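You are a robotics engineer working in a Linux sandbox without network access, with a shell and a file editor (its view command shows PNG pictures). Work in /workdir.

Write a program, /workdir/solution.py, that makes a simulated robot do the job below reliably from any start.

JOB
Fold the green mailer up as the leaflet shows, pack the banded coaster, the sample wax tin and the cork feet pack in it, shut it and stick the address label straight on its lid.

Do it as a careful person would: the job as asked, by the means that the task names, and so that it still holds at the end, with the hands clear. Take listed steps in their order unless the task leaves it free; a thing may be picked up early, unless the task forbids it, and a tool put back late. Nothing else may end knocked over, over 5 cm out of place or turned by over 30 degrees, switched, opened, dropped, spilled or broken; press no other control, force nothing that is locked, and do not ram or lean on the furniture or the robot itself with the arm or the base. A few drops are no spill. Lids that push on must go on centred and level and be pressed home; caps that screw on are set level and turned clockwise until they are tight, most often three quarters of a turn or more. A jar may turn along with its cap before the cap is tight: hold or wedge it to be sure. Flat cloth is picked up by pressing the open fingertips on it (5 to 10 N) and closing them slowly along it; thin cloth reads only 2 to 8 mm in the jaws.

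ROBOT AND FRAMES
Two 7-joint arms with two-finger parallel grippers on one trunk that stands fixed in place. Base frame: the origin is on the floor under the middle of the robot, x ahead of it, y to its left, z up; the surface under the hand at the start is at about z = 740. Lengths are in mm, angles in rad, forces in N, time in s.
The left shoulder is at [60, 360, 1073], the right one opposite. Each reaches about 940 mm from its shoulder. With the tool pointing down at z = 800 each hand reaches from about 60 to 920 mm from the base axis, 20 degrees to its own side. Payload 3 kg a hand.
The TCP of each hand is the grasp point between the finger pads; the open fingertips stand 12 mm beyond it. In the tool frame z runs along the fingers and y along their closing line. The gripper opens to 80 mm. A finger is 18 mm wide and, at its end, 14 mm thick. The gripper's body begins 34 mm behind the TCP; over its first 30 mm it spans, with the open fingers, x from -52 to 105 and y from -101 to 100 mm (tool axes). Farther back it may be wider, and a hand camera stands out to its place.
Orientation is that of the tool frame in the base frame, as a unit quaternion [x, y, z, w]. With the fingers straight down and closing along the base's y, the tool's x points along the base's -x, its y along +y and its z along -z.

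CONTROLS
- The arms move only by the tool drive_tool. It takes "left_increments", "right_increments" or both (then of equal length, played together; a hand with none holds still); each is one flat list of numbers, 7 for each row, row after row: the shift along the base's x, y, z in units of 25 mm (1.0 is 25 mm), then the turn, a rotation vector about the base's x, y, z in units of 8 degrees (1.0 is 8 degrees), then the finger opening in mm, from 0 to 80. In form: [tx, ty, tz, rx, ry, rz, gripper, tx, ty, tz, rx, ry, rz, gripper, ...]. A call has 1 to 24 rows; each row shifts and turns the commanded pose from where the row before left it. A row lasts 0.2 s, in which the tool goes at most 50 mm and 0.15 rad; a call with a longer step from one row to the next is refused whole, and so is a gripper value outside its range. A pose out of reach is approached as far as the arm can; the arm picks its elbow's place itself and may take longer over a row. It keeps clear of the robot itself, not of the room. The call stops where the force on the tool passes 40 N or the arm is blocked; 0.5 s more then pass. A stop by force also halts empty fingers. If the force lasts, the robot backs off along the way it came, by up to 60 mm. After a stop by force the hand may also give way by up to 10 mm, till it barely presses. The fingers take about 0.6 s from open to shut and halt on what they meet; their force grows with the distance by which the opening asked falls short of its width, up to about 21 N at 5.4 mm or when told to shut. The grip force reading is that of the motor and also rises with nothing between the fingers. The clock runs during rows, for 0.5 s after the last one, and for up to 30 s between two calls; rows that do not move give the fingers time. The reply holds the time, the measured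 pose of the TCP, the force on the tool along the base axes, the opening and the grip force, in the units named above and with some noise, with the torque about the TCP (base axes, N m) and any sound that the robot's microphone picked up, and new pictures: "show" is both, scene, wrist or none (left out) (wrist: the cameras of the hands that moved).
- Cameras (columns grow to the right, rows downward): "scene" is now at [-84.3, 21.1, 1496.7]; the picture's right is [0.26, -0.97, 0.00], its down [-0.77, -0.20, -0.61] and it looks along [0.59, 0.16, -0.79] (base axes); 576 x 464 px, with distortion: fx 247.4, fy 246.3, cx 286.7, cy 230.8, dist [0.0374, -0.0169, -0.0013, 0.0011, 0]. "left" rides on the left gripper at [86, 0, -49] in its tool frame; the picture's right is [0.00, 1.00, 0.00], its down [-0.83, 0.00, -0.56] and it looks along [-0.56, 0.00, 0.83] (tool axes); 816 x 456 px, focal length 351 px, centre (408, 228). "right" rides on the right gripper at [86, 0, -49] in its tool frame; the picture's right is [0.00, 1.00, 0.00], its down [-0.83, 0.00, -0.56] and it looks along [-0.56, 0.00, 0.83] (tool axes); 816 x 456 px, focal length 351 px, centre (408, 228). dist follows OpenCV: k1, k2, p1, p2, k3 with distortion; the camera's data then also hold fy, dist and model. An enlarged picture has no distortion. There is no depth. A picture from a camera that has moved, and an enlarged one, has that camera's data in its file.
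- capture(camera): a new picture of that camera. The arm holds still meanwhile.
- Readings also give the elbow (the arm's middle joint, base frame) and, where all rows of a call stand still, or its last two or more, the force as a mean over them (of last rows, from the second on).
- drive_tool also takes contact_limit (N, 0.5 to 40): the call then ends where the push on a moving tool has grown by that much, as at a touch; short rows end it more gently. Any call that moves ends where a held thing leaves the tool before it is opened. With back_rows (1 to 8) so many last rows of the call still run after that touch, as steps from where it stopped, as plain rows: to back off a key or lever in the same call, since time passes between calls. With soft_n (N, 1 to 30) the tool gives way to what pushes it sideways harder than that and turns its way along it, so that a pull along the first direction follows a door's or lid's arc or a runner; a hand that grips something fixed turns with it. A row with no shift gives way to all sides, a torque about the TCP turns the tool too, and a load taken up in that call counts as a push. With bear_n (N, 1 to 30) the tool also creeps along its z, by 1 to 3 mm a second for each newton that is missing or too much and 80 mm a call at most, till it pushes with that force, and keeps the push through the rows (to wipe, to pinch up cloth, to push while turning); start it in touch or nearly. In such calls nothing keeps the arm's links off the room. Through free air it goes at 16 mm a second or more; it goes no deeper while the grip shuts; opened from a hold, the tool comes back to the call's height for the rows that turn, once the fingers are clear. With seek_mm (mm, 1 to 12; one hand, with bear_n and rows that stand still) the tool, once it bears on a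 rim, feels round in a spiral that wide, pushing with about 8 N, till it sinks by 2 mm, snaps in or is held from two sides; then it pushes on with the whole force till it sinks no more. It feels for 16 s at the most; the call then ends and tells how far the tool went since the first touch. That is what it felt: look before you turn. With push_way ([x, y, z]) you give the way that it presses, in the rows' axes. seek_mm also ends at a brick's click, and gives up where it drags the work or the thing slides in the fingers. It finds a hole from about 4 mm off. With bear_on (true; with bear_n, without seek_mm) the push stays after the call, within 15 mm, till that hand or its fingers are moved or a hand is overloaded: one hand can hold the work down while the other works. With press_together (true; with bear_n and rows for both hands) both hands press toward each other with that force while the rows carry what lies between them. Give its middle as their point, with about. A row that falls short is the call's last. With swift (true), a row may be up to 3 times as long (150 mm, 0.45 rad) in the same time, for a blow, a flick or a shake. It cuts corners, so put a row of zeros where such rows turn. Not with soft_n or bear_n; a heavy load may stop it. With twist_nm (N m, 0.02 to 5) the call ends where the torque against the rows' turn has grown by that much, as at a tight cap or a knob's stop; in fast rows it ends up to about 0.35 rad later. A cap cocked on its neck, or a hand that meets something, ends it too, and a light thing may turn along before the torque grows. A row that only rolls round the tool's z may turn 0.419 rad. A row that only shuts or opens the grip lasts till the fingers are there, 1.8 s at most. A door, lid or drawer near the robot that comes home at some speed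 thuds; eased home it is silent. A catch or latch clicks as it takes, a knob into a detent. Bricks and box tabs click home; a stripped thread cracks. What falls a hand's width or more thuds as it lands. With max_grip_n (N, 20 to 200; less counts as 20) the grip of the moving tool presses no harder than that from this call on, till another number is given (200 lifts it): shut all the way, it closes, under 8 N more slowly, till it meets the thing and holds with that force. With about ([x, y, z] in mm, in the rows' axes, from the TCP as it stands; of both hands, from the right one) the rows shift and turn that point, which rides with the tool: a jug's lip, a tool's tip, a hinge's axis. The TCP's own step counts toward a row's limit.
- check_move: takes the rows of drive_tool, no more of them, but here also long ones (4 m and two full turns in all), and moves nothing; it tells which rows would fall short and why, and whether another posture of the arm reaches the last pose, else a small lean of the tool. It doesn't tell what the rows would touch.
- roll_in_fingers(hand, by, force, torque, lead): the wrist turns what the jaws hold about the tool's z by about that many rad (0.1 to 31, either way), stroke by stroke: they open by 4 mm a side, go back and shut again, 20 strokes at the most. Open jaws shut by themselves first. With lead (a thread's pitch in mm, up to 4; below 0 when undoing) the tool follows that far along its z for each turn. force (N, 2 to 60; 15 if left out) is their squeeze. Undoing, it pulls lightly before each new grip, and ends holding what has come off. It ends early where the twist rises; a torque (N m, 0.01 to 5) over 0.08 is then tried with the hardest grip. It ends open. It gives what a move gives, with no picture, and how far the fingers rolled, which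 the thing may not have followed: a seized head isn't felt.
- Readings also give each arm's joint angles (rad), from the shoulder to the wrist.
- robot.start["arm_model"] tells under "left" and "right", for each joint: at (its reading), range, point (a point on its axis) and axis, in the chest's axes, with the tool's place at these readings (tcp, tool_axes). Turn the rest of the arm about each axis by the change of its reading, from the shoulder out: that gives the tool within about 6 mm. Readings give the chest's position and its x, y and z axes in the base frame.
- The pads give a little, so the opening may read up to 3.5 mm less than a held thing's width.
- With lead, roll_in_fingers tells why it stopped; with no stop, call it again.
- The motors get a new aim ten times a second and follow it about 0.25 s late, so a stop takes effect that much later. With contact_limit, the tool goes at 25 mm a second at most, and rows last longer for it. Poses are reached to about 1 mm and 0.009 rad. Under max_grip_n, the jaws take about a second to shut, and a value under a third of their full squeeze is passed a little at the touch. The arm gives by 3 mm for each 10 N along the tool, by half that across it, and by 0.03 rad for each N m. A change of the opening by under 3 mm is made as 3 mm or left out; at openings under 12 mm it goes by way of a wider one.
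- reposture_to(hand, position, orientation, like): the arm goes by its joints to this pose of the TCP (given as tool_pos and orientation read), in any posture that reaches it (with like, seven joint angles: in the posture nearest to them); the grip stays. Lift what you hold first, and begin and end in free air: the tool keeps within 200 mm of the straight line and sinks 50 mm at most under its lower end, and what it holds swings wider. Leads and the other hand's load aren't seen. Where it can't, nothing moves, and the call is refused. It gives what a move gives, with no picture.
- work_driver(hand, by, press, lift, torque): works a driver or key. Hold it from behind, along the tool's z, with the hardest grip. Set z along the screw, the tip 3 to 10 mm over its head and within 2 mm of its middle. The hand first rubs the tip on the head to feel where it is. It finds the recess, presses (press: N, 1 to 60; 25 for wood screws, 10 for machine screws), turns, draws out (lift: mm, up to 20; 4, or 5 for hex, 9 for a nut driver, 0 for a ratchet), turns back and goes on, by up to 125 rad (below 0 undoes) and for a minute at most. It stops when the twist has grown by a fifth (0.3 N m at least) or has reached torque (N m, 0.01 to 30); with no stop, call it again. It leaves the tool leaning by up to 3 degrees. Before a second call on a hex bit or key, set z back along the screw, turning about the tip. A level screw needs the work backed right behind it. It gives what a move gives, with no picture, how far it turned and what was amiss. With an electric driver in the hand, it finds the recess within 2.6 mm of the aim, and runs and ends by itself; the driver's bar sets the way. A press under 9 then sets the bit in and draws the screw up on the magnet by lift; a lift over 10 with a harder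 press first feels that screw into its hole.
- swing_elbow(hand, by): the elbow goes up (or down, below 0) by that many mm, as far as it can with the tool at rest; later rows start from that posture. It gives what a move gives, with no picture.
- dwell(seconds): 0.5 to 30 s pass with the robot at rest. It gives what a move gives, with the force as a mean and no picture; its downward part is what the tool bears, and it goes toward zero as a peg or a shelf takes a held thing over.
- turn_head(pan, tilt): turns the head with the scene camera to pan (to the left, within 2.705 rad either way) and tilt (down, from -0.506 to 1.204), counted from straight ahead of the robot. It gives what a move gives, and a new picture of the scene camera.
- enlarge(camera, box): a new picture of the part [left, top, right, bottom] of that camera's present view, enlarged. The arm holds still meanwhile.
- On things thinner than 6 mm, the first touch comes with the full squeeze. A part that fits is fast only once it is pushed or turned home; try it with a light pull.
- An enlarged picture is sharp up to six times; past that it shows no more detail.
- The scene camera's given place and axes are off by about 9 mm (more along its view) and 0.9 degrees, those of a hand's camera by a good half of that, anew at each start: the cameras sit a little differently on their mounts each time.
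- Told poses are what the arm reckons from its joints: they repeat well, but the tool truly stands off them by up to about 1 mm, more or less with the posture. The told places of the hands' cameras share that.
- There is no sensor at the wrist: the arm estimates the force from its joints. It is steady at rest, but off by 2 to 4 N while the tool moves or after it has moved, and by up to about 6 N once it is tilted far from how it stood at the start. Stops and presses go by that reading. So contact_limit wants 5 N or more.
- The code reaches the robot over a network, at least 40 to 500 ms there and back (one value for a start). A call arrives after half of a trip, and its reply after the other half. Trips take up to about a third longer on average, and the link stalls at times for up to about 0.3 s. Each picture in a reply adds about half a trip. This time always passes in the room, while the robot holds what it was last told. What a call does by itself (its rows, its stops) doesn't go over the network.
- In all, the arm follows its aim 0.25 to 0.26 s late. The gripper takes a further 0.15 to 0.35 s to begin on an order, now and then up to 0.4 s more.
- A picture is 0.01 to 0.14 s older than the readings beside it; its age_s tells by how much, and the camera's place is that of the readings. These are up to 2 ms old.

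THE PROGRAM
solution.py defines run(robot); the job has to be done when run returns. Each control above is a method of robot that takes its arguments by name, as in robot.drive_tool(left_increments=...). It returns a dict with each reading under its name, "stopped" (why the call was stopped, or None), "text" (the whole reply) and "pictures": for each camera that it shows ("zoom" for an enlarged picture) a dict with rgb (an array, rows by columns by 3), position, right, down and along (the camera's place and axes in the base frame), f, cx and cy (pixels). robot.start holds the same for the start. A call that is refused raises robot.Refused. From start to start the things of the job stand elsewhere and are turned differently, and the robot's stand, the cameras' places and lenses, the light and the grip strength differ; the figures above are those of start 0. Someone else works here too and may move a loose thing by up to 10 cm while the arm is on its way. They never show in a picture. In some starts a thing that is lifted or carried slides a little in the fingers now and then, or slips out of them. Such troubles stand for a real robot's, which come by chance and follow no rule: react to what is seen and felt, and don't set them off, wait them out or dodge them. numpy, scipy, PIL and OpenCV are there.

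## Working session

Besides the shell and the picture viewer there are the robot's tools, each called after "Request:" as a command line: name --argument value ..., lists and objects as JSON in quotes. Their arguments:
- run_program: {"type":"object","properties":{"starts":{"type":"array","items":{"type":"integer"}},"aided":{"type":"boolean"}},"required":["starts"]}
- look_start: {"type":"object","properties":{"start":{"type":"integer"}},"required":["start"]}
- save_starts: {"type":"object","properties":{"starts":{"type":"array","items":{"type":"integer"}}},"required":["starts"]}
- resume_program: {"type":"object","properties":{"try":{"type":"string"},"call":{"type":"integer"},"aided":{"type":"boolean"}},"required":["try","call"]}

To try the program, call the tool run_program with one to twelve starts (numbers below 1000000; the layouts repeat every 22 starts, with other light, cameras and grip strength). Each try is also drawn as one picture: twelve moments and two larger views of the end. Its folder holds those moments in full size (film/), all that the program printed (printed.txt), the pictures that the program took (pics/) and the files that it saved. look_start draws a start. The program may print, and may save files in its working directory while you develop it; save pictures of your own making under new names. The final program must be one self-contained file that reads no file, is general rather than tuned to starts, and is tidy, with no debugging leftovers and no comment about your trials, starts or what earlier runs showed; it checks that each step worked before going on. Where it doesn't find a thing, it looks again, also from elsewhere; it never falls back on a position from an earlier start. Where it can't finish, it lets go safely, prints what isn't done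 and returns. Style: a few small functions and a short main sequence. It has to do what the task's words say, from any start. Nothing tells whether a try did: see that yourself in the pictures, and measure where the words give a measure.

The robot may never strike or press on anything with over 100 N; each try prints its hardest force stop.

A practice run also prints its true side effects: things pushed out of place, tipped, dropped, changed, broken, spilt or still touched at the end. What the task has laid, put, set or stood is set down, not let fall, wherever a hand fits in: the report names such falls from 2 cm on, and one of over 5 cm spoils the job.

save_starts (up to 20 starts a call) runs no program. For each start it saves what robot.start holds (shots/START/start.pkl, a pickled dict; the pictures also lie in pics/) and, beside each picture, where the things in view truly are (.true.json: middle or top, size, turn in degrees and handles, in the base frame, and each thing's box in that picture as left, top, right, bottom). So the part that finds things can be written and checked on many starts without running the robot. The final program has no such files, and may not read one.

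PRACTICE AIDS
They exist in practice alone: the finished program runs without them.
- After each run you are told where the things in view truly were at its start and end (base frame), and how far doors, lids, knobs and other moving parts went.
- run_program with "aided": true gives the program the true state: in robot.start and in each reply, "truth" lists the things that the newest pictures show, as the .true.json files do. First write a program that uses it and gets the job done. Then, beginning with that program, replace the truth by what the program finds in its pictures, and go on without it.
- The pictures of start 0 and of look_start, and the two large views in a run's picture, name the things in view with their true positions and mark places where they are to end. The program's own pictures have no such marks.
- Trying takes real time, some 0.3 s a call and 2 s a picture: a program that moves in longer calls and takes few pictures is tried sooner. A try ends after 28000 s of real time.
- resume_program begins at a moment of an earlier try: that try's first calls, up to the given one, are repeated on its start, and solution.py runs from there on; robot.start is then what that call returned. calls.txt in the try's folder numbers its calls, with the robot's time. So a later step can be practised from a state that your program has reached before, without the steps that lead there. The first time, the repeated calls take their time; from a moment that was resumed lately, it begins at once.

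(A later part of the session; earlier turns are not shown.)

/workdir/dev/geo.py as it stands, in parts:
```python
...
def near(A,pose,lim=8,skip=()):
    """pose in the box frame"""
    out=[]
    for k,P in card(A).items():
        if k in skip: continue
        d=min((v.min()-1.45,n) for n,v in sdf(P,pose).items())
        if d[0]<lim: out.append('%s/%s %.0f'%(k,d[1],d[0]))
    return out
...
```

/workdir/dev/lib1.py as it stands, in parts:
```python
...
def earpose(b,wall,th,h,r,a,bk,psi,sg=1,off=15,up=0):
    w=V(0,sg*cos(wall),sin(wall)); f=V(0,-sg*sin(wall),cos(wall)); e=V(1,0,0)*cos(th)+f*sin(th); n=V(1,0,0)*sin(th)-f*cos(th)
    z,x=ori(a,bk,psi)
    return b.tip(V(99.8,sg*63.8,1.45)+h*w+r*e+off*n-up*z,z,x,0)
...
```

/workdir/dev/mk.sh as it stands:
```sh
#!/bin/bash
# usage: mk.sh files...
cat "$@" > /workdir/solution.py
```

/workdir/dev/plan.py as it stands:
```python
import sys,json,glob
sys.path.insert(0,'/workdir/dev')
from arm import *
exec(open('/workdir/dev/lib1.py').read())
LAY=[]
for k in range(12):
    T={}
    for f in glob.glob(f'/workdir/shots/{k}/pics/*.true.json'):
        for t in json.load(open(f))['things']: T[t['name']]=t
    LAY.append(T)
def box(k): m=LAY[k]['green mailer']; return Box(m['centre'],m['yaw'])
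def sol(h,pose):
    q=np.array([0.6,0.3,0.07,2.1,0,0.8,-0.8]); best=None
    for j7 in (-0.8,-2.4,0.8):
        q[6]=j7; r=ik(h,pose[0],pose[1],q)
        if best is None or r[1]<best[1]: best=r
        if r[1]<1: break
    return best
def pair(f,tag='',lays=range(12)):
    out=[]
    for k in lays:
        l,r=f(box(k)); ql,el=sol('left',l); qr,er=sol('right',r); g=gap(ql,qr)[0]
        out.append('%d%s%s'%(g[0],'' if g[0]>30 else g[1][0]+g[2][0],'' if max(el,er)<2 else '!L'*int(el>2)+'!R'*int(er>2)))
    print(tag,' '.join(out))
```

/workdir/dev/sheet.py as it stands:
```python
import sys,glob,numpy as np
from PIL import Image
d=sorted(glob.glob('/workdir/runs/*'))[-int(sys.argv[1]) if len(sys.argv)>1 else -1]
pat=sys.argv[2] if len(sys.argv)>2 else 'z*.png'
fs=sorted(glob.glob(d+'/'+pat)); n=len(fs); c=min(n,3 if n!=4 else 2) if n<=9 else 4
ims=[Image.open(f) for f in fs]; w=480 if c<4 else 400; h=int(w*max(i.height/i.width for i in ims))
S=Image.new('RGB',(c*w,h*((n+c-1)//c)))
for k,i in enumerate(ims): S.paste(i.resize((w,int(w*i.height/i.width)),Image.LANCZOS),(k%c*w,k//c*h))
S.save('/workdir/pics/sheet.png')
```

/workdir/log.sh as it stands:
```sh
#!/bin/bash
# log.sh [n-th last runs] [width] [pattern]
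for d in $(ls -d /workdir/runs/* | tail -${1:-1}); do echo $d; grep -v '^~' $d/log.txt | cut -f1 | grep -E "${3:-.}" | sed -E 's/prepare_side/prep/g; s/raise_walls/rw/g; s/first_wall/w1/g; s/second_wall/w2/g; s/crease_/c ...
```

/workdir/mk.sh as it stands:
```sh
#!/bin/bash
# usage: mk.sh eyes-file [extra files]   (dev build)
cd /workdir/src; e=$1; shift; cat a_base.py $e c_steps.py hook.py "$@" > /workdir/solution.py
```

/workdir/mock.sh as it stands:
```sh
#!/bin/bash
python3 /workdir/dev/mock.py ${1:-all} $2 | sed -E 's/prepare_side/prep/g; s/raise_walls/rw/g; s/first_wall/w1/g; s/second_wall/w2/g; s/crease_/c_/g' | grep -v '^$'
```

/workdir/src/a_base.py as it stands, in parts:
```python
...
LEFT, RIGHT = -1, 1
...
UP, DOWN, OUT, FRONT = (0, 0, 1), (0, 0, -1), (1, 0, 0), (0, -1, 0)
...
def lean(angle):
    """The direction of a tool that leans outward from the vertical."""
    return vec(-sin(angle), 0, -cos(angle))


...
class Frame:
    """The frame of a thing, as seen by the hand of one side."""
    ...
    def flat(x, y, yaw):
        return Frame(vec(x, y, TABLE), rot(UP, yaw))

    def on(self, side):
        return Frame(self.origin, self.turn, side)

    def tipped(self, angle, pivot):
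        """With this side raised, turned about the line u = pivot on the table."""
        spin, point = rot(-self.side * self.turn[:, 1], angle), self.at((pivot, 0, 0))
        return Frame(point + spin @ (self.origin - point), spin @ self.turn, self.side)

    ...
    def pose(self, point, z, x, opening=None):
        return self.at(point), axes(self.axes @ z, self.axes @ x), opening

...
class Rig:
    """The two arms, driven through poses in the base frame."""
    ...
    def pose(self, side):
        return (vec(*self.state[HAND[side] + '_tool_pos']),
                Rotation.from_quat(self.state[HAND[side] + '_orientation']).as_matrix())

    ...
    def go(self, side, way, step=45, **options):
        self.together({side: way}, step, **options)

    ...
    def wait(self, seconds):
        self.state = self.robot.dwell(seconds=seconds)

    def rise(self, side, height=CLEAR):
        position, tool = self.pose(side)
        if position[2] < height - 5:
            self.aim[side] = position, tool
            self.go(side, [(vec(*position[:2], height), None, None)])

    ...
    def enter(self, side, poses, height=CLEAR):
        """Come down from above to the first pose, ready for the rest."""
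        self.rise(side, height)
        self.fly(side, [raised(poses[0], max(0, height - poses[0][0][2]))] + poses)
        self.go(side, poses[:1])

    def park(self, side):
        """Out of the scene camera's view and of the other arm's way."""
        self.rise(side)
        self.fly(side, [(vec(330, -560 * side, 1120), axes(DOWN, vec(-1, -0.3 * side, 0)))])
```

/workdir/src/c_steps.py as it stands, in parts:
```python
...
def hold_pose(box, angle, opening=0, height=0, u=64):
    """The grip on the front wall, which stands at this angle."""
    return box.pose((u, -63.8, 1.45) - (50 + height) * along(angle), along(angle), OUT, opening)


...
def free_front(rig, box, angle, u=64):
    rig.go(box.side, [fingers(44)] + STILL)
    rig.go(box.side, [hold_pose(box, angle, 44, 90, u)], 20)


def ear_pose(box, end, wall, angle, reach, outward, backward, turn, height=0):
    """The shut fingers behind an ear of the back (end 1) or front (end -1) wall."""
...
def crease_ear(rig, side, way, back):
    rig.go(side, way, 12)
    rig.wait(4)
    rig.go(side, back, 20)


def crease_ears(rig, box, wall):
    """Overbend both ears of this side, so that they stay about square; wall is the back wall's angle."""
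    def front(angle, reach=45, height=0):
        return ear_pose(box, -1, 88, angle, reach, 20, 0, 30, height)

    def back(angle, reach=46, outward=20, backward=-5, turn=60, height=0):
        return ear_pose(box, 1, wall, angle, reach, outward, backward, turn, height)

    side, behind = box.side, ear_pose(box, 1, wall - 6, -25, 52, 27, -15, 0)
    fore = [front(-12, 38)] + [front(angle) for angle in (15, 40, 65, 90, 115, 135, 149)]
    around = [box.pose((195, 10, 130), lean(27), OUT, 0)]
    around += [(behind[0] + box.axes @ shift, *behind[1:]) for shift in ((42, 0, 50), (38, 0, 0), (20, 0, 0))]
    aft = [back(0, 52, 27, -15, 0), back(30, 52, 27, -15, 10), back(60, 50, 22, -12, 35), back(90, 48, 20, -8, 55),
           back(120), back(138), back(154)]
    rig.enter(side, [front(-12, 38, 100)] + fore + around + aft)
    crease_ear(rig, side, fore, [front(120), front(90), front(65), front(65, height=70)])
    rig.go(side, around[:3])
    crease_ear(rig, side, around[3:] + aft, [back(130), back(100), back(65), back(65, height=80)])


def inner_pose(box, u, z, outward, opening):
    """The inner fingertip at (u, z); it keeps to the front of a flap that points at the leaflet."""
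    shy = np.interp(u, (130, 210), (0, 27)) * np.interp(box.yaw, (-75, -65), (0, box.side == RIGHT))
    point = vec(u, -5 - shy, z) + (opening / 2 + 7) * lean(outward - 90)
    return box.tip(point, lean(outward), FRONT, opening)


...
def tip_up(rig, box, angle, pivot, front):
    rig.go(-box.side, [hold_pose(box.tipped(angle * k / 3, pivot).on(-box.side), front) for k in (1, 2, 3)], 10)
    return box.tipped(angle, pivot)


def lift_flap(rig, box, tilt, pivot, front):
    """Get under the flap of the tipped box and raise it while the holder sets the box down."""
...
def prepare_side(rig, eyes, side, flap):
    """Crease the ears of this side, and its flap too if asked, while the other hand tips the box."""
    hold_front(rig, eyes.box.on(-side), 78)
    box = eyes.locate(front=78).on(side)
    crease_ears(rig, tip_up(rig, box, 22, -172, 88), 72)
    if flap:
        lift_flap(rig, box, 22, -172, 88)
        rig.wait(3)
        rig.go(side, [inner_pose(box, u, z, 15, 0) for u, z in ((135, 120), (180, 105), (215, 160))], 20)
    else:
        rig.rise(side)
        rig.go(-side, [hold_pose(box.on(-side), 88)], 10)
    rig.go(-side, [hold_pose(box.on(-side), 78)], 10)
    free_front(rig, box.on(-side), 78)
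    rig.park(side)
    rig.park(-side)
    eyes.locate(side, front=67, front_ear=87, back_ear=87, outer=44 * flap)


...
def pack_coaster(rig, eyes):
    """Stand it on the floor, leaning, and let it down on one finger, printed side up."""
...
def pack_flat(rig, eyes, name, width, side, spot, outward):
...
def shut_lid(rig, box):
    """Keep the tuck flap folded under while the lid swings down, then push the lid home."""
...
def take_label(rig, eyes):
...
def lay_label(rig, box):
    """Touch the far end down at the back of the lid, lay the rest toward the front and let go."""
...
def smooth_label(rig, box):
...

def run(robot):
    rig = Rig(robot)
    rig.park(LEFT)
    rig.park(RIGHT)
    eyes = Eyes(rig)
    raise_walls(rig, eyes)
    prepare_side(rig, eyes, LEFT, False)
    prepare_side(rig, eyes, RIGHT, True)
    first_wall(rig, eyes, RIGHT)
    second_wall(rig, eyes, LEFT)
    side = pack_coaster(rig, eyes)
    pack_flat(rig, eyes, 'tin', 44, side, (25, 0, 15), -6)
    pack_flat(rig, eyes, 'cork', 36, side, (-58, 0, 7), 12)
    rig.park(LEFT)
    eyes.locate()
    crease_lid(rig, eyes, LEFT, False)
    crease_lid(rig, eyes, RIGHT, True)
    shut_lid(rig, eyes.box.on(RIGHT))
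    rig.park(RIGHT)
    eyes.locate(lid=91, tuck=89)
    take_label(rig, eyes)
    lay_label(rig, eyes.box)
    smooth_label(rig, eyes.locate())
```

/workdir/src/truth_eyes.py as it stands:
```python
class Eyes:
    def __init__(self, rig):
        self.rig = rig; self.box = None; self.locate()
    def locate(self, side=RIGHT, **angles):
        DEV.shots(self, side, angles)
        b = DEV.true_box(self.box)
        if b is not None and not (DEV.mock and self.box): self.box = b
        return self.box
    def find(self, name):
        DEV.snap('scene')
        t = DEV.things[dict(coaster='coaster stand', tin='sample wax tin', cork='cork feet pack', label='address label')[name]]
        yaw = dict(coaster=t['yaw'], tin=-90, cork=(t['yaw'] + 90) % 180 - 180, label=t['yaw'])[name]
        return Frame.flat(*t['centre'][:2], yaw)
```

```bash
cd /workdir; ./log.sh 2 170
```

```text
/workdir/runs/102_start1
@3  |  | [410, 85, 741] -99.0 0 L [ 0 -1  0] 80.0 R [0 1 1] 80.0
@48 rw |  | [408, 84, 741] -99.0 0 L [0 0 0] 0.0 R [0 1 1] 55.7
@54 prep | BW=63 FW=77 | [409, 83, 741] -99.0 0 L [0 0 1] 0.0 R [ 3 -2 10] 2.5
#61 prep/c_ears:15 | BW=63 FW=88 LFE=149 ROW=2 RWT=10 | [408, 70, 803] -99.0 22 L [-1  0  0] 0.0 R [ 2 -1  1] 2.5 
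#64 prep/c_ears:15 | FW=87 LFE=86 ROW=2 RWT=10 | [408, 70, 803] -99.0 22 L [0 0 0] 0.0 R [0 0 2] 2.4 
#67 prep/c_ears:17 | BW=65 FW=87 LBE=141 LFE=86 ROW=2 | [408, 70, 803] -99.0 22 L [-2 -1  1] 0.0 R [ 0 -1  2] 2.5 
#70 prep/c_ears:17 | FW=87 LBE=82 LFE=86 ROW=2 RWT=10 | [408, 70, 803] -99.0 22 L [ 0 -1 -1] 0.0 R [-2 -1  2] 2.5 
@79 prep |  | [414, 82, 741] -99.0 0 L [-1 -1 -1] 0.0 R [-2  1  2] 44.2
@85 prep | BW=63 FW=78 LBE=81 LFE=86 | [415, 84, 742] -99.0 0 L [ 1 -2  6] 2.7 R [1 0 2] 44.2
#92 prep/c_ears:15 | BW=63 FW=81 LBE=81 LFE=85 LOW=13 LWT=5 RFE=148 | [418, 95, 796] -99.0 22 L [-1 -2 -1] 2.5 R [1 0 2] 0.0 
#95 prep/c_ears:15 | FW=81 LBE=81 LFE=85 LOW=13 LWT=5 RFE=86 | [417, 95, 796] -99.0 22 L [ 1 -1 -1] 2.6 R [ 0 -1  0] 0.0 
#98 prep/c_ears:17 | BW=59 FW=81 LBE=81 LFE=85 LOW=14 RBE=127 RFE=86 | [418, 95, 796] -99.0 22 L [-1 -1  1] 2.5 R [ 1 -2  2] 0.0 
#101 prep/c_ears:17 | FW=81 LBE=81 LFE=85 LOW=14 LWT=4 RBE=72 RFE=86 | [417, 95, 796] -99.0 23 L [0 0 1] 2.6 R [ 0 -1  0] 0.0 
@123 prep |  | [415, 85, 741] -98.0 0 L [ 0 -1  0] 43.9 R [0 0 0] 0.0
#127 w1/stand_walls:4 | BW=60 FW=68 RBE=73 RFE=86 ROW=44 | [415, 85, 741] -98.0 0 L [-1 -1  0] 43.9 R [-1  1  1] 0.0 
#129 w1/stand_walls:5 | BW=60 FW=68 RBE=73 RFE=86 ROW=44 | [415, 85, 741] -98.0 0 L [-1  0  0] 43.9 R [0 2 3] 0.0 
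#131 w1/stand_walls:6 | BW=86 FW=67 RBE=82 RFE=86 ROW=40 | [417, 85, 741] -98.0 0 L [-2 -1  0] 43.9 R [0 2 2] 0.0 
#133 w1/stand_walls:7 | BW=72 FW=67 LFE=85 RBE=73 RFE=86 ROW=14 | [420, 86, 742] -98.0 0 L [-2 -2 -1] 43.9 R [2 0 2] 0.0 
@134 w1/stand_walls | BW=72 FW=67 LFE=85 RBE=73 RFE=86 ROW=14 | [420, 86, 742] -98.0 0 L [-2 -2 -1] 43.9 R [2 0 2] 0.0
#139 w1/stand_walls:10 | BW=72 FW=67 LBE=81 LFE=85 RBE=73 RFE=86 ROW=14 | [420, 86, 742] -98.0 0 L [-1 -1  0] 79.9 R [0 0 1] 0.0 
#141 w1/stand_walls:11 | BW=72 FW=67 LBE=81 LFE=85 RBE=73 RFE=86 ROW=14 | [420, 86, 742] -98.0 0 L [-1 -1 -1] 79.9 R [0 0 1] 0.0 
#143 w1/stand_walls:12 | BW=70 FW=68 LBE=81 LFE=85 RBE=73 RFE=85 ROW=15 | [429, 84, 741] -102.0 0 L [ 1 -1 -1] 79.9 R [1 0 1] 0.0 
#145 w1/stand_walls:13 | BW=70 FW=66 LBE=81 LFE=85 RBE=73 RFE=85 ROW=15 | [430, 83, 742] -102.0 0 L [-2 -3 22] 79.9 R [0 0 2] 0.0 
#147 w1/stand_walls:14 | BW=70 FW=75 LBE=81 LFE=82 RBE=73 RFE=85 ROW=15 | [428, 83, 742] -103.0 0 L [ 0  4 22] 74.9 R [1 0 3] 0.0 
#149 w1/stand_walls:15 | BW=70 FW=75 LBE=81 LFE=82 RBE=73 RFE=85 ROW=15 | [427, 83, 742] -103.0 0 L [ 0  3 22] 74.9 R [-1  2  1] 0.0 
@150 w1 | BW=70 FW=75 LBE=81 LFE=82 RBE=73 RFE=85 ROW=15 | [427, 83, 742] -103.0 0 L [ 0  3 22] 74.9 R [-1  2  1] 0.0
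@158 w1 | BW=70 FW=74 LBE=81 LFE=82 RBE=73 RFE=85 ROW=15 | [426, 83, 742] -103.0 0 L [0 0 5] 74.9 R [-2  1  2] 0.0
#163 w1/roll_wall:2 | BW=70 FW=75 LBE=81 LFE=82 RBE=73 RFE=85 ROW=15 | [426, 83, 742] -103.0 0 L [1 1 6] 74.9 R [0 1 2] 52.3 
#165 w1/roll_wall:3 | BW=70 FW=75 LBE=81 LFE=82 RBE=73 RFE=85 ROW=15 | [426, 83, 742] -103.0 0 L [1 0 6] 74.9 R [-2  2  2] 20.3 
#168 w1/lock_wall:3 | BW=67 FW=67 LBE=81 LFE=81 RBE=73 RFE=85 ROW=15 | [429, 83, 741] -104.0 0 L [ 0  1 -2] 79.9 R [0 1 1] 6.6 
#170 w1/lock_wall:5 | BW=67 FW=67 LBE=81 LFE=81 RBE=73 RFE=85 ROW=15 | [429, 83, 741] -104.0 0 L [ 0  0 -1] 79.9 R [-1 -1  1] 6.6 
#172 NOTE w1/lock_wall:6 ['stopped in row 11 (right hand): the force on the tool passed its limit at 40 N (the readings are from after the stop); the commanded pose is no
#172 w1/lock_wall:6 | BW=69 FW=67 LBE=81 LFE=81 RBE=63 RFE=85 ROW=2 | [429, 83, 741] -104.0 0 L [ 0  0 -1] 79.9 R [ 0 -1  3] 6.5 
SNAG a move was stopped: stopped in row 11 (right hand): the force on the tool passed its limit at 40 N (the readings are from after the stop); the commanded pose is now 
| BW=69 FW=67 LBE=81 LFE=81 RBE=63 RFE=85 ROW=2 | [429, 83, 741] -104.0 0 L [ 0  0 -1] 79.9 R [ 0 -1  3] 6.5
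/workdir/runs/102_start9
@4  |  | [404, 36, 741] -80.0 0 L [ 0 -1  0] 79.9 R [ 0 -1  2] 79.9
@50 rw |  | [417, 39, 741] -80.0 0 L [ 1 -1 -2] 0.0 R [ 1 -1  0] 55.9
@56 prep | BW=64 FW=78 | [417, 38, 741] -80.0 0 L [ 1 -1 -1] 0.0 R [0 2 1] 2.7
#63 prep/c_ears:15 | BW=64 FW=87 LFE=149 ROW=2 RWT=10 | [419, 24, 804] -80.0 21 L [0 0 1] 0.0 R [3 0 0] 2.7 
#66 prep/c_ears:15 | BW=64 FW=86 LFE=87 ROW=2 RWT=10 | [420, 24, 804] -80.0 21 L [ 1  0 -1] 0.0 R [2 2 1] 2.7 
#69 prep/c_ears:17 | BW=65 FW=87 LBE=140 LFE=87 ROW=2 RWT=10 | [420, 23, 803] -80.0 21 L [-2  0  1] 0.0 R [1 1 0] 2.7 
#72 prep/c_ears:17 | FW=86 LBE=74 LFE=87 RIW=8 ROW=2 RWT=10 | [420, 24, 801] -80.0 20 L [ 1 -2 -1] 0.0 R [2 1 1] 2.7 
@81 prep |  | [417, 37, 741] -80.0 0 L [ 1 -1 -1] 0.0 R [0 0 1] 44.0
@87 prep | BW=59 FW=78 LBE=74 LFE=87 | [417, 38, 742] -80.0 0 L [ 1 -1  1] 2.7 R [0 2 1] 44.0
#94 prep/c_ears:15 | BW=59 FW=81 LBE=74 LFE=86 LOW=12 LWT=5 RFE=148 | [415, 50, 797] -80.0 22 L [-1 -1  1] 2.7 R [2 0 0] 0.0 
#97 prep/c_ears:15 | FW=81 LBE=74 LFE=86 LIW=4 LOW=12 LWT=5 RFE=86 | [415, 50, 797] -80.0 22 L [ 0 -1  2] 2.7 R [1 1 1] 0.0 
#100 prep/c_ears:17 | BW=74 FW=80 LBE=74 LFE=86 LOW=13 RBE=134 RFE=86 | [415, 51, 796] -79.0 22 L [ 0 -2  1] 2.7 R [1 1 1] 0.0 
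#103 prep/c_ears:17 | FW=80 LBE=74 LFE=86 LOW=13 LWT=4 RBE=78 RFE=86 | [415, 50, 796] -80.0 22 L [ 1 -1  0] 2.7 R [ 2  2 -2] 0.0 
@125 prep |  | [417, 39, 741] -80.0 0 L [ 0 -1  0] 44.0 R [2 1 0] 0.0
#129 w1/stand_walls:4 | BW=69 FW=68 RBE=77 RFE=86 ROW=18 | [417, 39, 741] -80.0 0 L [ 2 -2  0] 44.0 R [ 1 -1  0] 0.0 
#131 w1/stand_walls:5 | BW=69 FW=68 RBE=77 RFE=86 ROW=18 | [417, 39, 741] -80.0 0 L [ 2 -2 -1] 44.0 R [ 1 -2  1] 0.0 
#133 w1/stand_walls:6 | BW=91 FW=68 RBE=86 RFE=86 ROW=18 | [417, 39, 741] -80.0 0 L [ 2 -2 -1] 44.0 R [1 0 2] 0.0 
#135 w1/stand_walls:7 | BW=92 FW=68 RBE=86 RFE=86 ROW=9 | [418, 39, 741] -80.0 0 L [ 2 -2 -1] 44.0 R [ 5 -2 28] 0.0 
@136 w1/stand_walls | BW=92 FW=68 RBE=87 RFE=86 ROW=9 | [418, 39, 741] -80.0 0 L [ 2 -2 -1] 44.0 R [ 5 -2 28] 0.0
#141 w1/stand_walls:10 | BW=92 FW=68 LBE=74 LFE=86 RBE=88 RFE=86 ROW=15 | [418, 40, 741] -80.0 0 L [ 2 -2  0] 79.9 R [ 1 -3 27] 0.0 
#143 w1/stand_walls:11 | BW=92 FW=68 LBE=74 LFE=86 RBE=88 RFE=86 ROW=15 | [418, 40, 741] -80.0 0 L [ 1 -1 -1] 79.9 R [ 2 -3 27] 0.0 
#145 w1/stand_walls:12 | BW=92 FW=84 LBE=74 LFE=86 RBE=88 RFE=86 ROW=15 | [418, 40, 741] -80.0 0 L [ 3 -3  2] 79.9 R [ 1 -3 26] 0.0 
#147 w1/stand_walls:13 | BW=92 FW=87 LBE=75 LFE=86 RBE=88 RFE=86 ROW=15 | [418, 40, 741] -80.0 0 L [-1  0 21] 79.9 R [ 1 -2 26] 0.0 
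#149 w1/stand_walls:14 | BW=92 FW=89 LBE=75 LFE=86 RBE=88 RFE=86 ROW=15 | [418, 40, 741] -80.0 0 L [-1 -4 22] 75.1 R [ 1 -2 26] 0.0 
#151 w1/stand_walls:15 | BW=92 FW=88 LBE=75 LFE=86 L=-3 RBE=88 RFE=86 | [418, 40, 742] -80.0 0 L [-1 -4 21] 75.3 R [2 2 1] 0.0 
@152 w1 | BW=92 FW=88 LBE=76 LFE=86 RBE=88 RFE=86 | [418, 40, 742] -80.0 0 L [-1 -4 21] 75.3 R [2 2 1] 0.0
@160 w1 | BW=92 FW=86 LBE=75 LFE=86 RBE=88 RFE=86 ROW=15 | [421, 40, 742] -80.0 0 L [ 1 -3  6] 75.3 R [2 0 1] 0.0
#165 w1/roll_wall:2 | BW=92 FW=84 LBE=75 LFE=86 RBE=88 RFE=86 ROW=15 | [422, 41, 742] -80.0 0 L [ 2 -2  4] 75.3 R [0 0 1] 52.1 
#167 w1/roll_wall:3 | BW=91 FW=74 LBE=76 LFE=86 RBE=86 RFE=86 ROW=16 | [427, 42, 741] -82.0 0 L [ 0 -1  1] 75.1 R [0 1 0] 20.2 
#170 w1/lock_wall:3 | BW=73 FW=68 LBE=76 LFE=86 RBE=78 RFE=86 ROW=16 | [428, 43, 741] -82.0 0 L [ 0 -1  1] 79.9 R [1 0 1] 7.0 
#172 w1/lock_wall:5 | BW=73 FW=68 LBE=76 LFE=86 RBE=78 RFE=86 ROW=16 | [428, 43, 741] -82.0 0 L [ 1 -2  0] 79.9 R [1 2 1] 7.0 
#174 w1/lock_wall:6 | BW=76 FW=68 LBE=76 LFE=86 RBE=79 RFE=86 ROW=14 | [428, 43, 742] -82.0 0 L [ 2 -2  0] 79.9 R [ 3 -4 29] 7.0 
#176 w1/lock_wall:7 | BW=76 FW=67 LBE=76 LFE=86 RBE=79 RFE=86 ROW=12 | [427, 43, 742] -82.0 0 L [ 2 -2  0] 79.9 R [ 3 -5 28] 13.8 
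#178 w1/lock_wall:8 | BW=74 FW=66 LBE=76 LFE=86 RBE=78 RFE=86 ROW=15 | [427, 43, 741] -81.0 0 L [ 2 -2  0] 79.9 R [0 2 0] 25.9 
@181 w1 | BW=74 FW=66 LBE=76 LFE=86 RFE=86 | [427, 43, 741] -81.0 0 L [ 2 -2  0] 79.9 R [1 2 0] 25.9
SNAG the right hand has missed the card
| BW=69 FW=64 LBE=76 LFE=86 RBE=77 RFE=86 ROW=16 | [450, 49, 742] -81.0 0 L [ 1 -2 -1] 79.9 R [ 0  5 14] 8.6
```

```bash
cd /workdir && grep -E "B152|F149| rel .*[LR]BE" runs/0[5-7]*/log.txt | cut -f1 | cut -c6-150 | tail -24
```

```text
052_start1/log.txt:#11 F149 | BW=68 FW=87 LBE=83 LFE=89 RFE=149 | [412, 83, 742] -99.0 0 L [-1.2 -1.7  0. ] 2.7 R [2.  0.5 1.7] 0.0
052_start1/log.txt:#14 rel | FW=87 LBE=83 LFE=89 RFE=86 | [412, 83, 742] -99.0 0 L [ 0.  -1.3  0. ] 2.7 R [-0.7  1.6  2.1] 0.0
052_start1/log.txt:#36 rel | FW=87 LBE=83 LFE=89 RBE=81 RFE=86 RLW=1 | [413, 83, 742] -99.0 0 L [-1.3 -1.1 -0.2] 2.7 R [-0.1 -2.  -1.3] 0.0
064_start1/log.txt:#29 F149 | BW=64 FW=87 | [424, 79, 742] -100.0 0 L [-0.9  0.2 -1.1] 0.0 R [ 0.1 -3.1  0.2] 2.7 sw [40, 54] 
064_start1/log.txt:#45 B152 | BW=64 FW=87 LBE=141 LFE=86 | [425, 79, 742] -100.0 0 L [-2.4 -1.6 -0.7] 0.0 R [-0.1  0.4  3.4] 2.7 sw [25, 54] 
064_start1/log.txt:#49 rel | FW=87 LBE=81 LFE=86 | [425, 80, 742] -100.0 0 L [-0.3  0.2 -0.9] 0.0 R [-0.8  0.9  1.1] 2.7 sw [31, 54] 
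064_start1/log.txt:#61 F149 | BW=64 FW=88 LBE=81 LFE=86 RFE=150 | [428, 76, 742] -101.0 0 L [-0.4 -2.2  8.5] 2.8 R [1.4 2.2 3.8] 0.0 sw [-54, 43]
064_start1/log.txt:#64 rel | BW=64 FW=88 LBE=81 LFE=86 RFE=87 | [428, 76, 742] -101.0 0 L [-1.1 -1.   7.4] 2.8 R [0.6 1.1 1.6] 0.0 sw [-54, 39] 
067_start1/log.txt:#14 F149 | BW=63 FW=80 LBE=81 LOW=13 LWT=5 RFE=151 | [429, 87, 798] -101.0 23 L [-1.7 -1.2 -0.2] 2.6 R [0.6 1.1 2.8] 0.0 sw [2
067_start1/log.txt:#17 rel | FW=80 LBE=81 LIW=4 LOW=13 LWT=5 RFE=88 | [429, 86, 798] -101.0 23 L [-0.7 -0.5  0. ] 2.6 R [-0.6  0.2  2.8] 0.0 sw [
067_start1/log.txt:#30 B152 | BW=73 FW=80 LBE=81 LOW=14 RBE=134 RFE=88 | [429, 86, 796] -101.0 23 L [-0.5 -2.  -1.1] 2.6 R [-0.9  0.6  3.7] 0.0 s
067_start1/log.txt:#34 rel | FW=79 LBE=81 LOW=14 LWT=4 RBE=69 RFE=88 | [429, 86, 797] -101.0 23 L [-1.2 -1.9 -0.4] 2.6 R [-0.5 -0.5  1.3] 0.0 sw 
```

```bash
cd /workdir && cat > src/t.py <<'E'
WATCH=('step',); ZOOM=('step',)
def step(rig,side,way): rig.go(side,way,8)
def main(robot):
    rig=Rig(robot); rig.opening[LEFT]=0; rig.opening[RIGHT]=0; DEV.box=Frame.flat(409,83,-99)
    box = DEV.box.on(LEFT).tipped(22,-172)
    def back(angle, reach=46, outward=20, backward=-5, turn=60, height=0, wall=72):
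        return ear_pose(box, 1, wall, angle, reach, outward, backward, turn, height)
    for a in (154,160,166,172): step(rig,LEFT,[back(a)])
    rig.wait(4)
    step(rig,LEFT,[back(130),back(100),back(65)])
E
./mk.sh truth_eyes.py t.py; grep -E "^[~#]6[4-9]" runs/102_start1/log.txt | cut -c1-50; sed -n 64,70p runs/102_start1/calls.txt
```

```text
#64 prepare_side/crease_ears:15 | FW=87 LFE=86 ROW
~66 prepare_side/crease_ears:16  L [0 1 0] 0.0 R [
#67 prepare_side/crease_ears:17 | BW=65 FW=87 LBE=
64 129.0 s drive_tool
65 129.1 s capture
66 131.7 s drive_tool
67 136.7 s drive_tool
68 136.8 s capture
69 141.4 s dwell
70 144.0 s drive_tool
```

Request:
resume_program --try "102_start1" --call 67 --aided true

```text
start 1: the program ran to its end; ended at 150 s after 16 calls; force stops 0; side effects: pk box front is still touched; pk box left back ear is still touched; picture: runs/103_start1/film.png
truly, at the start (base frame, mm): green mailer middle [410.0, 85.0, 741.0], turned -99.0 degrees; banded coaster middle [322.0, 318.0, 791.0], turned -90.0 degrees; green mailer inside top [414.0, 84.0, 743.0], turned -99.0 degrees; sample wax tin middle [341.0, 425.0, 748.0], turned -175.0 degrees; cork feet pack middle [503.0, 432.0, 748.0], turned 126.0 degrees; address label middle [426.0, -325.0, 815.0], turned -77.0 degrees; green mailer left inner wall middle [443.0, 292.0, 741.0], turned to 0.0 degrees (shut 90.0, open 0.0); green mailer left wall top middle [437.0, 257.0, 741.0], turned to 0.0 degrees (shut 90.0, open 0.0); coaster stand middle [322.0, 318.0, 748.0], turned -80.0 degrees; green mailer tuck flap middle [693.0, 40.0, 741.0], turned to -0.0 degrees (shut 90.0, open 0.0); green mailer right lid wing middle [584.0, -61.0, 741.0], turned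 to 0.0 degrees (shut 90.0, open 0.0); green mailer left outer wall middle [432.0, 220.0, 741.0], turned to 0.0 degrees (shut 90.0, open 0.0); green mailer lid middle [601.0, 55.0, 741.0], turned to -0.0 degrees (shut 90.0, open 0.0); green mailer left front ear middle [335.0, 227.0, 741.0], turned to -0.0 degrees (shut 90.0, open 0.0); green mailer left back ear middle [525.0, 197.0, 741.0], turned to 0.0 degrees (shut 90.0, open 0.0); mailer leaflet middle [650.0, -335.0, 873.0], turned -94.0 degrees
truly, at the end (base frame, mm): green mailer middle [408.0, 70.0, 801.0], turned -99.0 degrees; banded coaster middle [322.0, 318.0, 791.0], turned -90.0 degrees; green mailer inside top [412.0, 68.0, 802.0], turned -99.0 degrees; sample wax tin middle [341.0, 425.0, 748.0], turned -175.0 degrees; cork feet pack middle [503.0, 432.0, 748.0], turned 126.0 degrees; address label middle [426.0, -325.0, 815.0], turned -77.0 degrees; green mailer left back ear middle [487.0, 147.0, 877.0], turned to 70.0 degrees (shut 90.0, open 0.0); green mailer front wall middle [342.0, 68.0, 833.0], turned to 86.2 degrees (shut 90.0, open 0.0); green mailer right front ear middle [323.0, -51.0, 787.0], turned to 0.1 degrees (shut 90.0, open 0.0); green mailer left outer wall middle [428.0, 196.0, 849.0], turned to 0.0 degrees (shut 90.0, open 0.0); green mailer left wall top middle [434.0, 230.0, 862.0], turned to -0.0 degrees (shut 90.0, open 0.0); green mailer left front ear middle [385.0, 158.0, 869.0], turned to 86.1 degrees (shut 90.0, open 0.0); green mailer left inner wall middle [439.0, 264.0, 874.0], turned to -0.0 degrees (shut 90.0, open 0.0); green mailer right outer wall middle [388.0, -58.0, 754.0], turned to 2.2 degrees (shut 90.0, open 0.0); green mailer left lid wing middle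 [570.0, 121.0, 931.0], turned to 0.4 degrees (shut 90.0, open 0.0); green mailer right wall top middle [382.0, -92.0, 743.0], turned to 10.4 degrees (shut 90.0, open 0.0)
truly, parts that move: green mailer left inner wall turns from 90 (shut) to 0 (open) degrees: 0 at the start, 0 to 0 on the way, -0 at the end; green mailer left wall top turns from 90 (shut) to 0 (open) degrees: 0 at the start, 0 to 0 on the way, -0 at the end; green mailer tuck flap turns from 90 (shut) to 0 (open) degrees: -0 at the start, -0 to 0.3 on the way, 0.3 at the end; green mailer right lid wing turns from 90 (shut) to 0 (open) degrees: 0 at the start, 0 to 0.4 on the way, 0.4 at the end; green mailer left outer wall turns from 90 (shut) to 0 (open) degrees: 0 at the start, -0.2 to 0.2 on the way, 0 at the end; green mailer lid turns from 90 (shut) to 0 (open) degrees: -0 at the start, -0.3 to 10 on the way, -0.3 at the end; green mailer left front ear turns from 90 (shut) to 0 (open) degrees: -0 at the start, -0 to 149.2 on the way, 86.1 at the end; green mailer left back ear turns from 90 (shut) to 0 (open) degrees: 0 at the start, 0 to 151.5 on the way, 70 at the end
```

```bash
cd /workdir; ./log.sh; python3 dev/sheet.py
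```

```text
/workdir/runs/103_start1
#1 step:0 | BW=65 FW=87 LBE=141 LFE=86 ROW=2 | [408, 70, 803] -99.0 22 L [-1 -1  1] 0.0 R [ 0 -1  2] 2.5 
#4 step:0 | BW=64 FW=87 LBE=145 LFE=86 ROW=2 | [408, 70, 803] -99.0 22 L [-1  0 -1] 0.0 R [ 0 -1  2] 2.5 
#7 step:0 | BW=59 FW=87 LBE=147 LFE=86 ROW=2 | [408, 70, 803] -99.0 22 L [-2 -1 -1] 0.0 R [ 0 -1  2] 2.5 
#10 step:0 | BW=57 FW=87 LBE=152 LFE=86 ROW=2 | [408, 70, 803] -99.0 21 L [ 0 -1  0] 0.0 R [ 0 -1  2] 2.5 
#14 step:0 | FW=86 LBE=70 LFE=86 ROW=2 RWT=10 | [408, 70, 801] -99.0 21 L [ 0 -2  1] 0.0 R [-3 -1  0] 2.5 
```

View /workdir/pics/sheet.png

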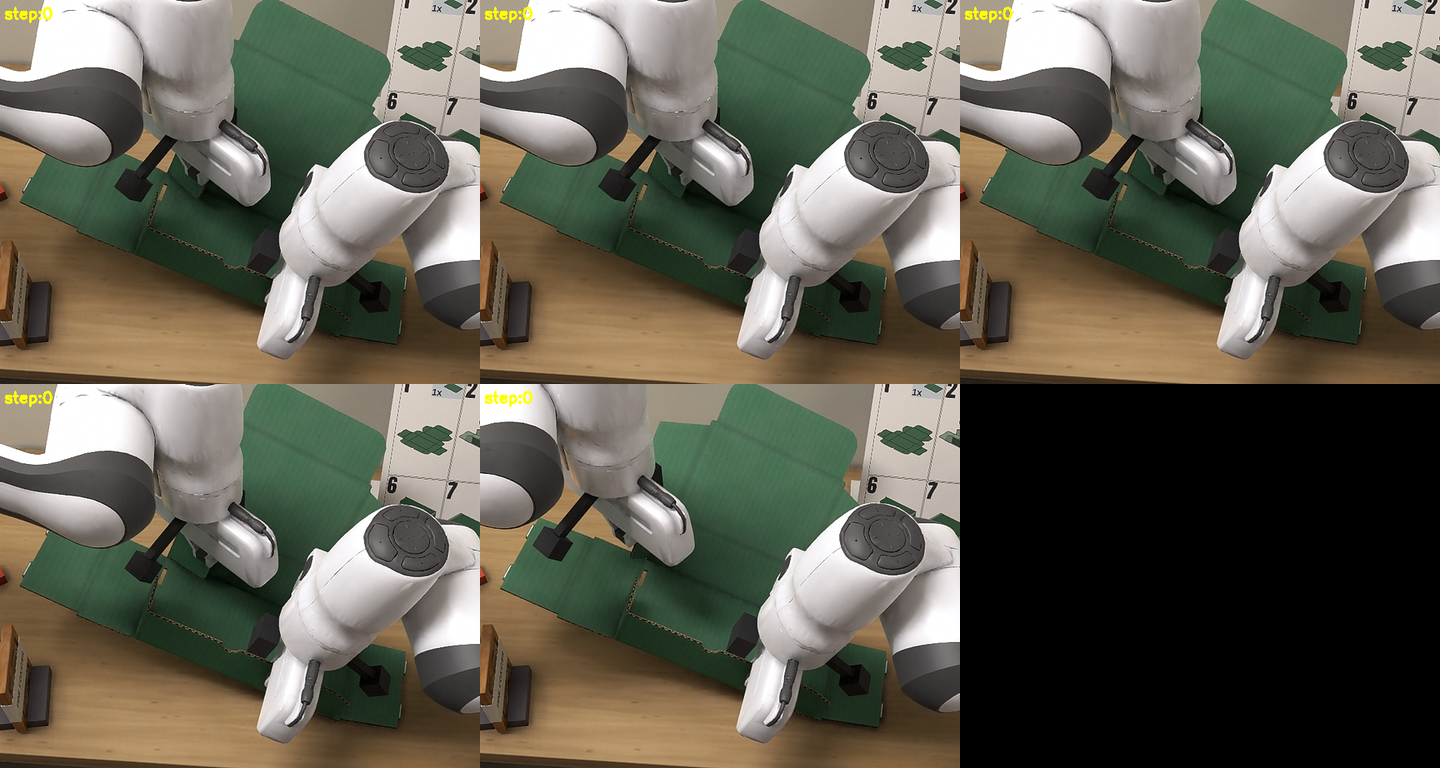

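```bash
cd /workdir && cat > /tmp/c.py <<'E'
exec(open('/workdir/dev/geo.py').read())
for wall in (64,):
  for th in (172,160,154,138,120,100,90,80,65,50):
    p=earpose(O,72,th,36,46,20,-5,60,1,15,0)
    print(th,p[0]+12*p[1][:,2],[(e,near(dict(BW=wall,RBE=e,FW=88,RFE=86),p,5)) for e in (min(th,150)-0,86)])
E
python3 /tmp/c.py
```

```text
172 [56.3 54.7 42.3] [(150, ['RBE/f- -6', 'RW/Body -6']), (86, ['RBE/body 1', 'RW/Body -6'])]
160 [61.7 46.6 44.9] [(150, ['RBE/f- 2', 'RW/Body 2']), (86, ['RBE/F- 2', 'RW/Body 2'])]
154 [65.  42.9 46.1] [(150, []), (86, ['RBE/F- -0'])]
138 [75.7 35.  48.6] [(138, []), (86, ['RBE/F- -7'])]
120 [89.8 29.9 50.3] [(120, ['RBE/f+ 3']), (86, ['RBE/f- -6'])]
100 [106.6  29.4  50.5] [(100, ['RBE/f+ -0']), (86, ['RBE/f+ -8'])]
90 [114.8  31.2  49.9] [(90, ['RBE/f+ -0']), (86, ['RBE/f+ -3'])]
80 [122.6  34.3  48.9] [(80, ['RBE/f+ -1']), (86, ['RBE/f+ 3'])]
65 [132.8  41.3  46.6] [(65, ['RBE/f+ -2']), (86, [])]
50 [140.9  50.6  43.6] [(50, ['RBE/f+ -5']), (86, [])]
```

```bash
cd /workdir && cat > src/t.py <<'E'
WATCH=('step',); ZOOM=()
def step(rig,side,way): rig.go(side,way,8)
def main(robot):
    rig=Rig(robot); rig.opening[LEFT]=0; rig.opening[RIGHT]=0; DEV.box=Frame.flat(409,83,-99)
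    box = DEV.box.on(LEFT).tipped(22,-172)
    def back(angle, reach=46, outward=20, backward=-5, turn=60, height=0, wall=72):
        return ear_pose(box, 1, wall, angle, reach, outward, backward, turn, height)
    step(rig,LEFT,[back(172,turn=70,backward=-10)])
    rig.wait(4)
    for a in (130,110,100,90,80): step(rig,LEFT,[back(a)])
    step(rig,LEFT,[back(80,height=15)])
    step(rig,LEFT,[back(80,height=30)])
    step(rig,LEFT,[back(80,height=80)])
E
./mk.sh truth_eyes.py t.py
```

```text
(no output)
```

Request:
resume_program --try "102_start1" --call 67 --aided true

```text
start 1: the program ran to its end; ended at 153 s after 19 calls; force stops 0; side effects: pk box front is still touched; picture: runs/104_start1/film.png
truly, at the start (base frame, mm): green mailer middle [410.0, 85.0, 741.0], turned -99.0 degrees; banded coaster middle [322.0, 318.0, 791.0], turned -90.0 degrees; green mailer inside top [414.0, 84.0, 743.0], turned -99.0 degrees; sample wax tin middle [341.0, 425.0, 748.0], turned -175.0 degrees; cork feet pack middle [503.0, 432.0, 748.0], turned 126.0 degrees; address label middle [426.0, -325.0, 815.0], turned -77.0 degrees; green mailer left inner wall middle [443.0, 292.0, 741.0], turned to 0.0 degrees (shut 90.0, open 0.0); green mailer left wall top middle [437.0, 257.0, 741.0], turned to 0.0 degrees (shut 90.0, open 0.0); coaster stand middle [322.0, 318.0, 748.0], turned -80.0 degrees; green mailer tuck flap middle [693.0, 40.0, 741.0], turned to -0.0 degrees (shut 90.0, open 0.0); green mailer right lid wing middle [584.0, -61.0, 741.0], turned to 0.0 degrees (shut 90.0, open 0.0); green mailer left outer wall middle [432.0, 220.0, 741.0], turned to 0.0 degrees (shut 90.0, open 0.0); green mailer lid middle [601.0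, 55.0, 741.0], turned to -0.0 degrees (shut 90.0, open 0.0); green mailer left front ear middle [335.0, 227.0, 741.0], turned to -0.0 degrees (shut 90.0, open 0.0); green mailer left back ear middle [525.0, 197.0, 741.0], turned to 0.0 degrees (shut 90.0, open 0.0); mailer leaflet middle [650.0, -335.0, 873.0], turned -94.0 degrees
truly, at the end (base frame, mm): green mailer middle [408.0, 70.0, 803.0], turned -99.0 degrees; banded coaster middle [322.0, 318.0, 791.0], turned -90.0 degrees; green mailer inside top [412.0, 69.0, 804.0], turned -99.0 degrees; sample wax tin middle [341.0, 425.0, 748.0], turned -175.0 degrees; cork feet pack middle [503.0, 432.0, 748.0], turned 126.0 degrees; address label middle [426.0, -325.0, 815.0], turned -77.0 degrees; green mailer front wall middle [341.0, 68.0, 834.0], turned to 87.2 degrees (shut 90.0, open 0.0); green mailer right front ear middle [323.0, -50.0, 786.0], turned to -0.0 degrees (shut 90.0, open 0.0); green mailer right outer wall middle [388.0, -57.0, 754.0], turned to 2.1 degrees (shut 90.0, open 0.0); green mailer left back ear middle [480.0, 142.0, 881.0], turned to 79.9 degrees (shut 90.0, open 0.0); green mailer left lid wing middle [558.0, 118.0, 943.0], turned to 0.4 degrees (shut 90.0, open 0.0); green mailer left front ear middle [384.0, 157.0, 872.0], turned to 86.1 degrees (shut 90.0, open 0.0); green mailer right wall top middle [382.0, -91.0, 742.0], turned to 10.3 degrees (shut 90.0, open 0.0); green mailer left outer wall middle [428.0, 196.0, 853.0], turned to 0.0 degrees (shut 90.0, open 0.0); green mailer left wall top middle [433.0, 230.0, 867.0], turned to -0.0 degrees (shut 90.0, open 0.0); green mailer left inner wall middle [438.0, 263.0, 880.0], turned to -0.0 degrees (shut 90.0, open 0.0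)
truly, parts that move: green mailer left inner wall turns from 90 (shut) to 0 (open) degrees: 0 at the start, 0 to 0 on the way, -0 at the end; green mailer left wall top turns from 90 (shut) to 0 (open) degrees: 0 at the start, 0 to 0 on the way, -0 at the end; green mailer tuck flap turns from 90 (shut) to 0 (open) degrees: -0 at the start, -0 to -0 on the way, -0 at the end; green mailer right lid wing turns from 90 (shut) to 0 (open) degrees: 0 at the start, 0 to 0 on the way, 0 at the end; green mailer left outer wall turns from 90 (shut) to 0 (open) degrees: 0 at the start, 0 to 0.1 on the way, 0 at the end; green mailer lid turns from 90 (shut) to 0 (open) degrees: -0 at the start, -0.3 to -0 on the way, -0.3 at the end; green mailer left front ear turns from 90 (shut) to 0 (open) degrees: -0 at the start, -0 to 86.1 on the way, 86.1 at the end; green mailer left back ear turns from 90 (shut) to 0 (open) degrees: 0 at the start, 0 to 153 on the way, 79.9 at the end
```

```bash
cd /workdir; ./log.sh
```

```text
/workdir/runs/104_start1
#1 step:0 | BW=60 FW=87 LBE=153 LFE=86 ROW=2 RWT=10 | [408, 70, 803] -99.0 21 L [-1 -1  0] 0.0 R [ 0 -1  0] 2.5 
#4 step:0 | BW=60 FW=87 LBE=119 LFE=86 ROW=2 RWT=10 | [408, 70, 803] -99.0 21 L [ 0  0 -1] 0.0 R [ 0 -2 -1] 2.5 
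#6 step:0 | BW=58 FW=87 LBE=104 LFE=86 ROW=2 | [408, 70, 803] -99.0 21 L [ 0 -1  1] 0.0 R [-1 -3  0] 2.5 
#8 step:0 | BW=58 FW=87 LBE=96 LFE=86 ROW=2 | [408, 70, 802] -99.0 21 L [ 0 -2  0] 0.0 R [-1 -2  0] 2.5 
#10 step:0 | BW=56 FW=87 LBE=88 LFE=86 ROW=2 | [408, 70, 802] -99.0 21 L [ 0 -3  0] 0.0 R [-1 -1  1] 2.5 
#12 step:0 | FW=86 LBE=80 LFE=86 ROW=2 RWT=10 | [408, 70, 801] -99.0 21 L [ 0 -3  2] 0.0 R [-1 -1  1] 2.5 
#14 step:0 | FW=87 LBE=80 LFE=86 ROW=2 RWT=10 | [408, 70, 803] -99.0 21 L [0 0 0] 0.0 R [-1  0  0] 2.5 
#16 step:0 | FW=87 LBE=80 LFE=86 ROW=2 RWT=10 | [408, 70, 803] -99.0 21 L [ 0 -1 -1] 0.0 R [0 0 1] 2.5 
#18 step:0 | FW=87 LBE=80 LFE=86 ROW=2 RWT=10 | [408, 70, 803] -99.0 21 L [ 0 -1 -1] 0.0 R [-1 -1  2] 2.5 
```

```bash
cd /workdir && python3 - <<'E'
p='src/c_steps.py'; s=open(p).read()
old=s[s.index("def crease_ears("):s.index("def inner_pose(")]
new='''def crease_ears(rig, box):
    """Overbend both ears of this side, so that they stay about square."""
    def front(angle, reach=45, height=0):
        return ear_pose(box, -1, 88, angle, reach, 20, 0, 30, height)

    def back(angle, reach=44, outward=20, backward=-10, turn=70, wall=72, height=0):
        return ear_pose(box, 1, wall, angle, reach, outward, backward, turn, height)

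    side, behind = box.side, back(-25, 52, 27, -15, 0, 66)
    fore = [front(-12, 38)] + [front(angle) for angle in (15, 40, 65, 90, 115, 135, 149)]
    around = [box.pose((195, 10, 130), lean(27), OUT, 0)]
    around += [(behind[0] + box.axes @ shift, *behind[1:]) for shift in ((42, 0, 50), (38, 0, 0), (20, 0, 0))]
    aft = [back(0, 52, 27, -15, 0), back(30, 52, 27, -15, 10), back(60, 50, 22, -12, 35), back(90, 48, 20, -10, 55),
           back(120, turn=60), back(145), back(160), back(174)]
    rig.enter(side, [front(-12, 38, 100)] + fore + around + aft)
    crease_ear(rig, side, fore, [front(120), front(90), front(65), front(65, height=70)])
    rig.go(side, around[:3])
    crease_ear(rig, side, around[3:] + aft, [back(150), back(130, 42), back(115, 42, height=25), back(100, height=80)])


'''
s=s.replace(old,new)
s=s.replace("""    crease_ears(rig, tip_up(rig, box, 22, -172, 88), 72)
    if flap:
        lift_flap(rig, box, 22, -172, 88)""","""    crease_ears(rig, tip_up(rig, box, 22, -104.7 if flap else -172, 88))
    if flap:
        lift_flap(rig, box, 22, -104.7, 88)""")
i=s.index("def run(robot):")
s=s[:i]+'''def pack(rig, eyes):
    side = pack_coaster(rig, eyes)
    pack_flat(rig, eyes, 'tin', 44, side, (25, 0, 15), -6)
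    pack_flat(rig, eyes, 'cork', 36, side, (-58, 0, 7), 12)
    rig.park(LEFT)
    eyes.locate()


def shut(rig, eyes):
    shut_lid(rig, eyes.box.on(RIGHT))
    rig.park(RIGHT)
    eyes.locate(lid=91, tuck=89)


def label(rig, eyes):
    take_label(rig, eyes)
    lay_label(rig, eyes.box)
    smooth_label(rig, eyes.locate())


STEPS = [(raise_walls,), (prepare_side, LEFT, False), (prepare_side, RIGHT, True), (first_wall, RIGHT),
         (second_wall, LEFT), (pack,), (crease_lid, LEFT, False), (crease_lid, RIGHT, True), (shut,), (label,)]


def run(robot):
    rig = Rig(robot)
    rig.park(LEFT)
    rig.park(RIGHT)
    eyes = Eyes(rig)
    for step, *details in STEPS:
        step(rig, eyes, *details)
'''
open(p,'w').write(s)
E
cat > src/w.py <<'E'
WATCH=('lock_wall','roll_wall','stand_walls','pack_coaster','pack_flat','crease_wing','crease_tuck','shut_lid','lay_label','crease_ear','lift_flap')
def rest(rig,eyes,k):
    for step, *details in STEPS[k:]: step(rig, eyes, *details)
E
./mk.sh truth_eyes.py w.py; ./mock.sh 1,4,6,0
cat > src/t.py <<'E'
def main(robot):
    rig=Rig(robot); rig.opening[LEFT]=0; rig.opening[RIGHT]=0; box=DEV.box=Frame.flat(409,83,-99).on(LEFT); side=LEFT
    t = box.tipped(22,-172)
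    def back(angle, reach=44, outward=20, backward=-10, turn=70, wall=72, height=0):
        return ear_pose(t, 1, wall, angle, reach, outward, backward, turn, height)
    crease_ear(rig, side, [back(160), back(174)], [back(150), back(130, 42), back(115, 42, height=25), back(100, height=80)])
    rig.rise(side)
    rig.go(-side, [hold_pose(box.on(-side), 88)], 10)
    rig.go(-side, [hold_pose(box.on(-side), 78)], 10)
    free_front(rig, box.on(-side), 78)
    rig.park(side)
    rig.park(-side)
    rest(rig,Eyes(rig),2)
E
./mk.sh truth_eyes.py w.py t.py
```

```text
L1 [label/smooth_label:9 t=580 n=289] prep/tip_up:1> l:coas/cam 3; prep/lift_flap:10> l:coas/cam 3
L4 [label/smooth_label:9 t=580 n=289] w2/lift_flap:8> l:j4 0.00; w2/lift_flap:10> l:j4 0.01
L6 [label/smooth_label:9 t=579 n=289] prep/lift_flap:8> r:j4 0.03; prep:8> r:j4 0.02; w1:3> r:j4 0.03; w1/roll_wall:2> r:j7 0.00, r:sing 0.09
L0 [label/smooth_label:9 t=580 n=289] rw/seize_front:3> r:sing 0.08; rw/seize_front:5> r:sing 0.05; prep/lift_flap:8> r:leaf/body 6; w1/stand_walls:10> l:j4 0.03; w1:3> r:leaf/Body -2; w1:4> r:leaf/body 3; w1:5> r:leaf/Body 6; w2/lift_flap:8> l:j4 0.02; w2/lift_flap:10> l:j4 0.03
```

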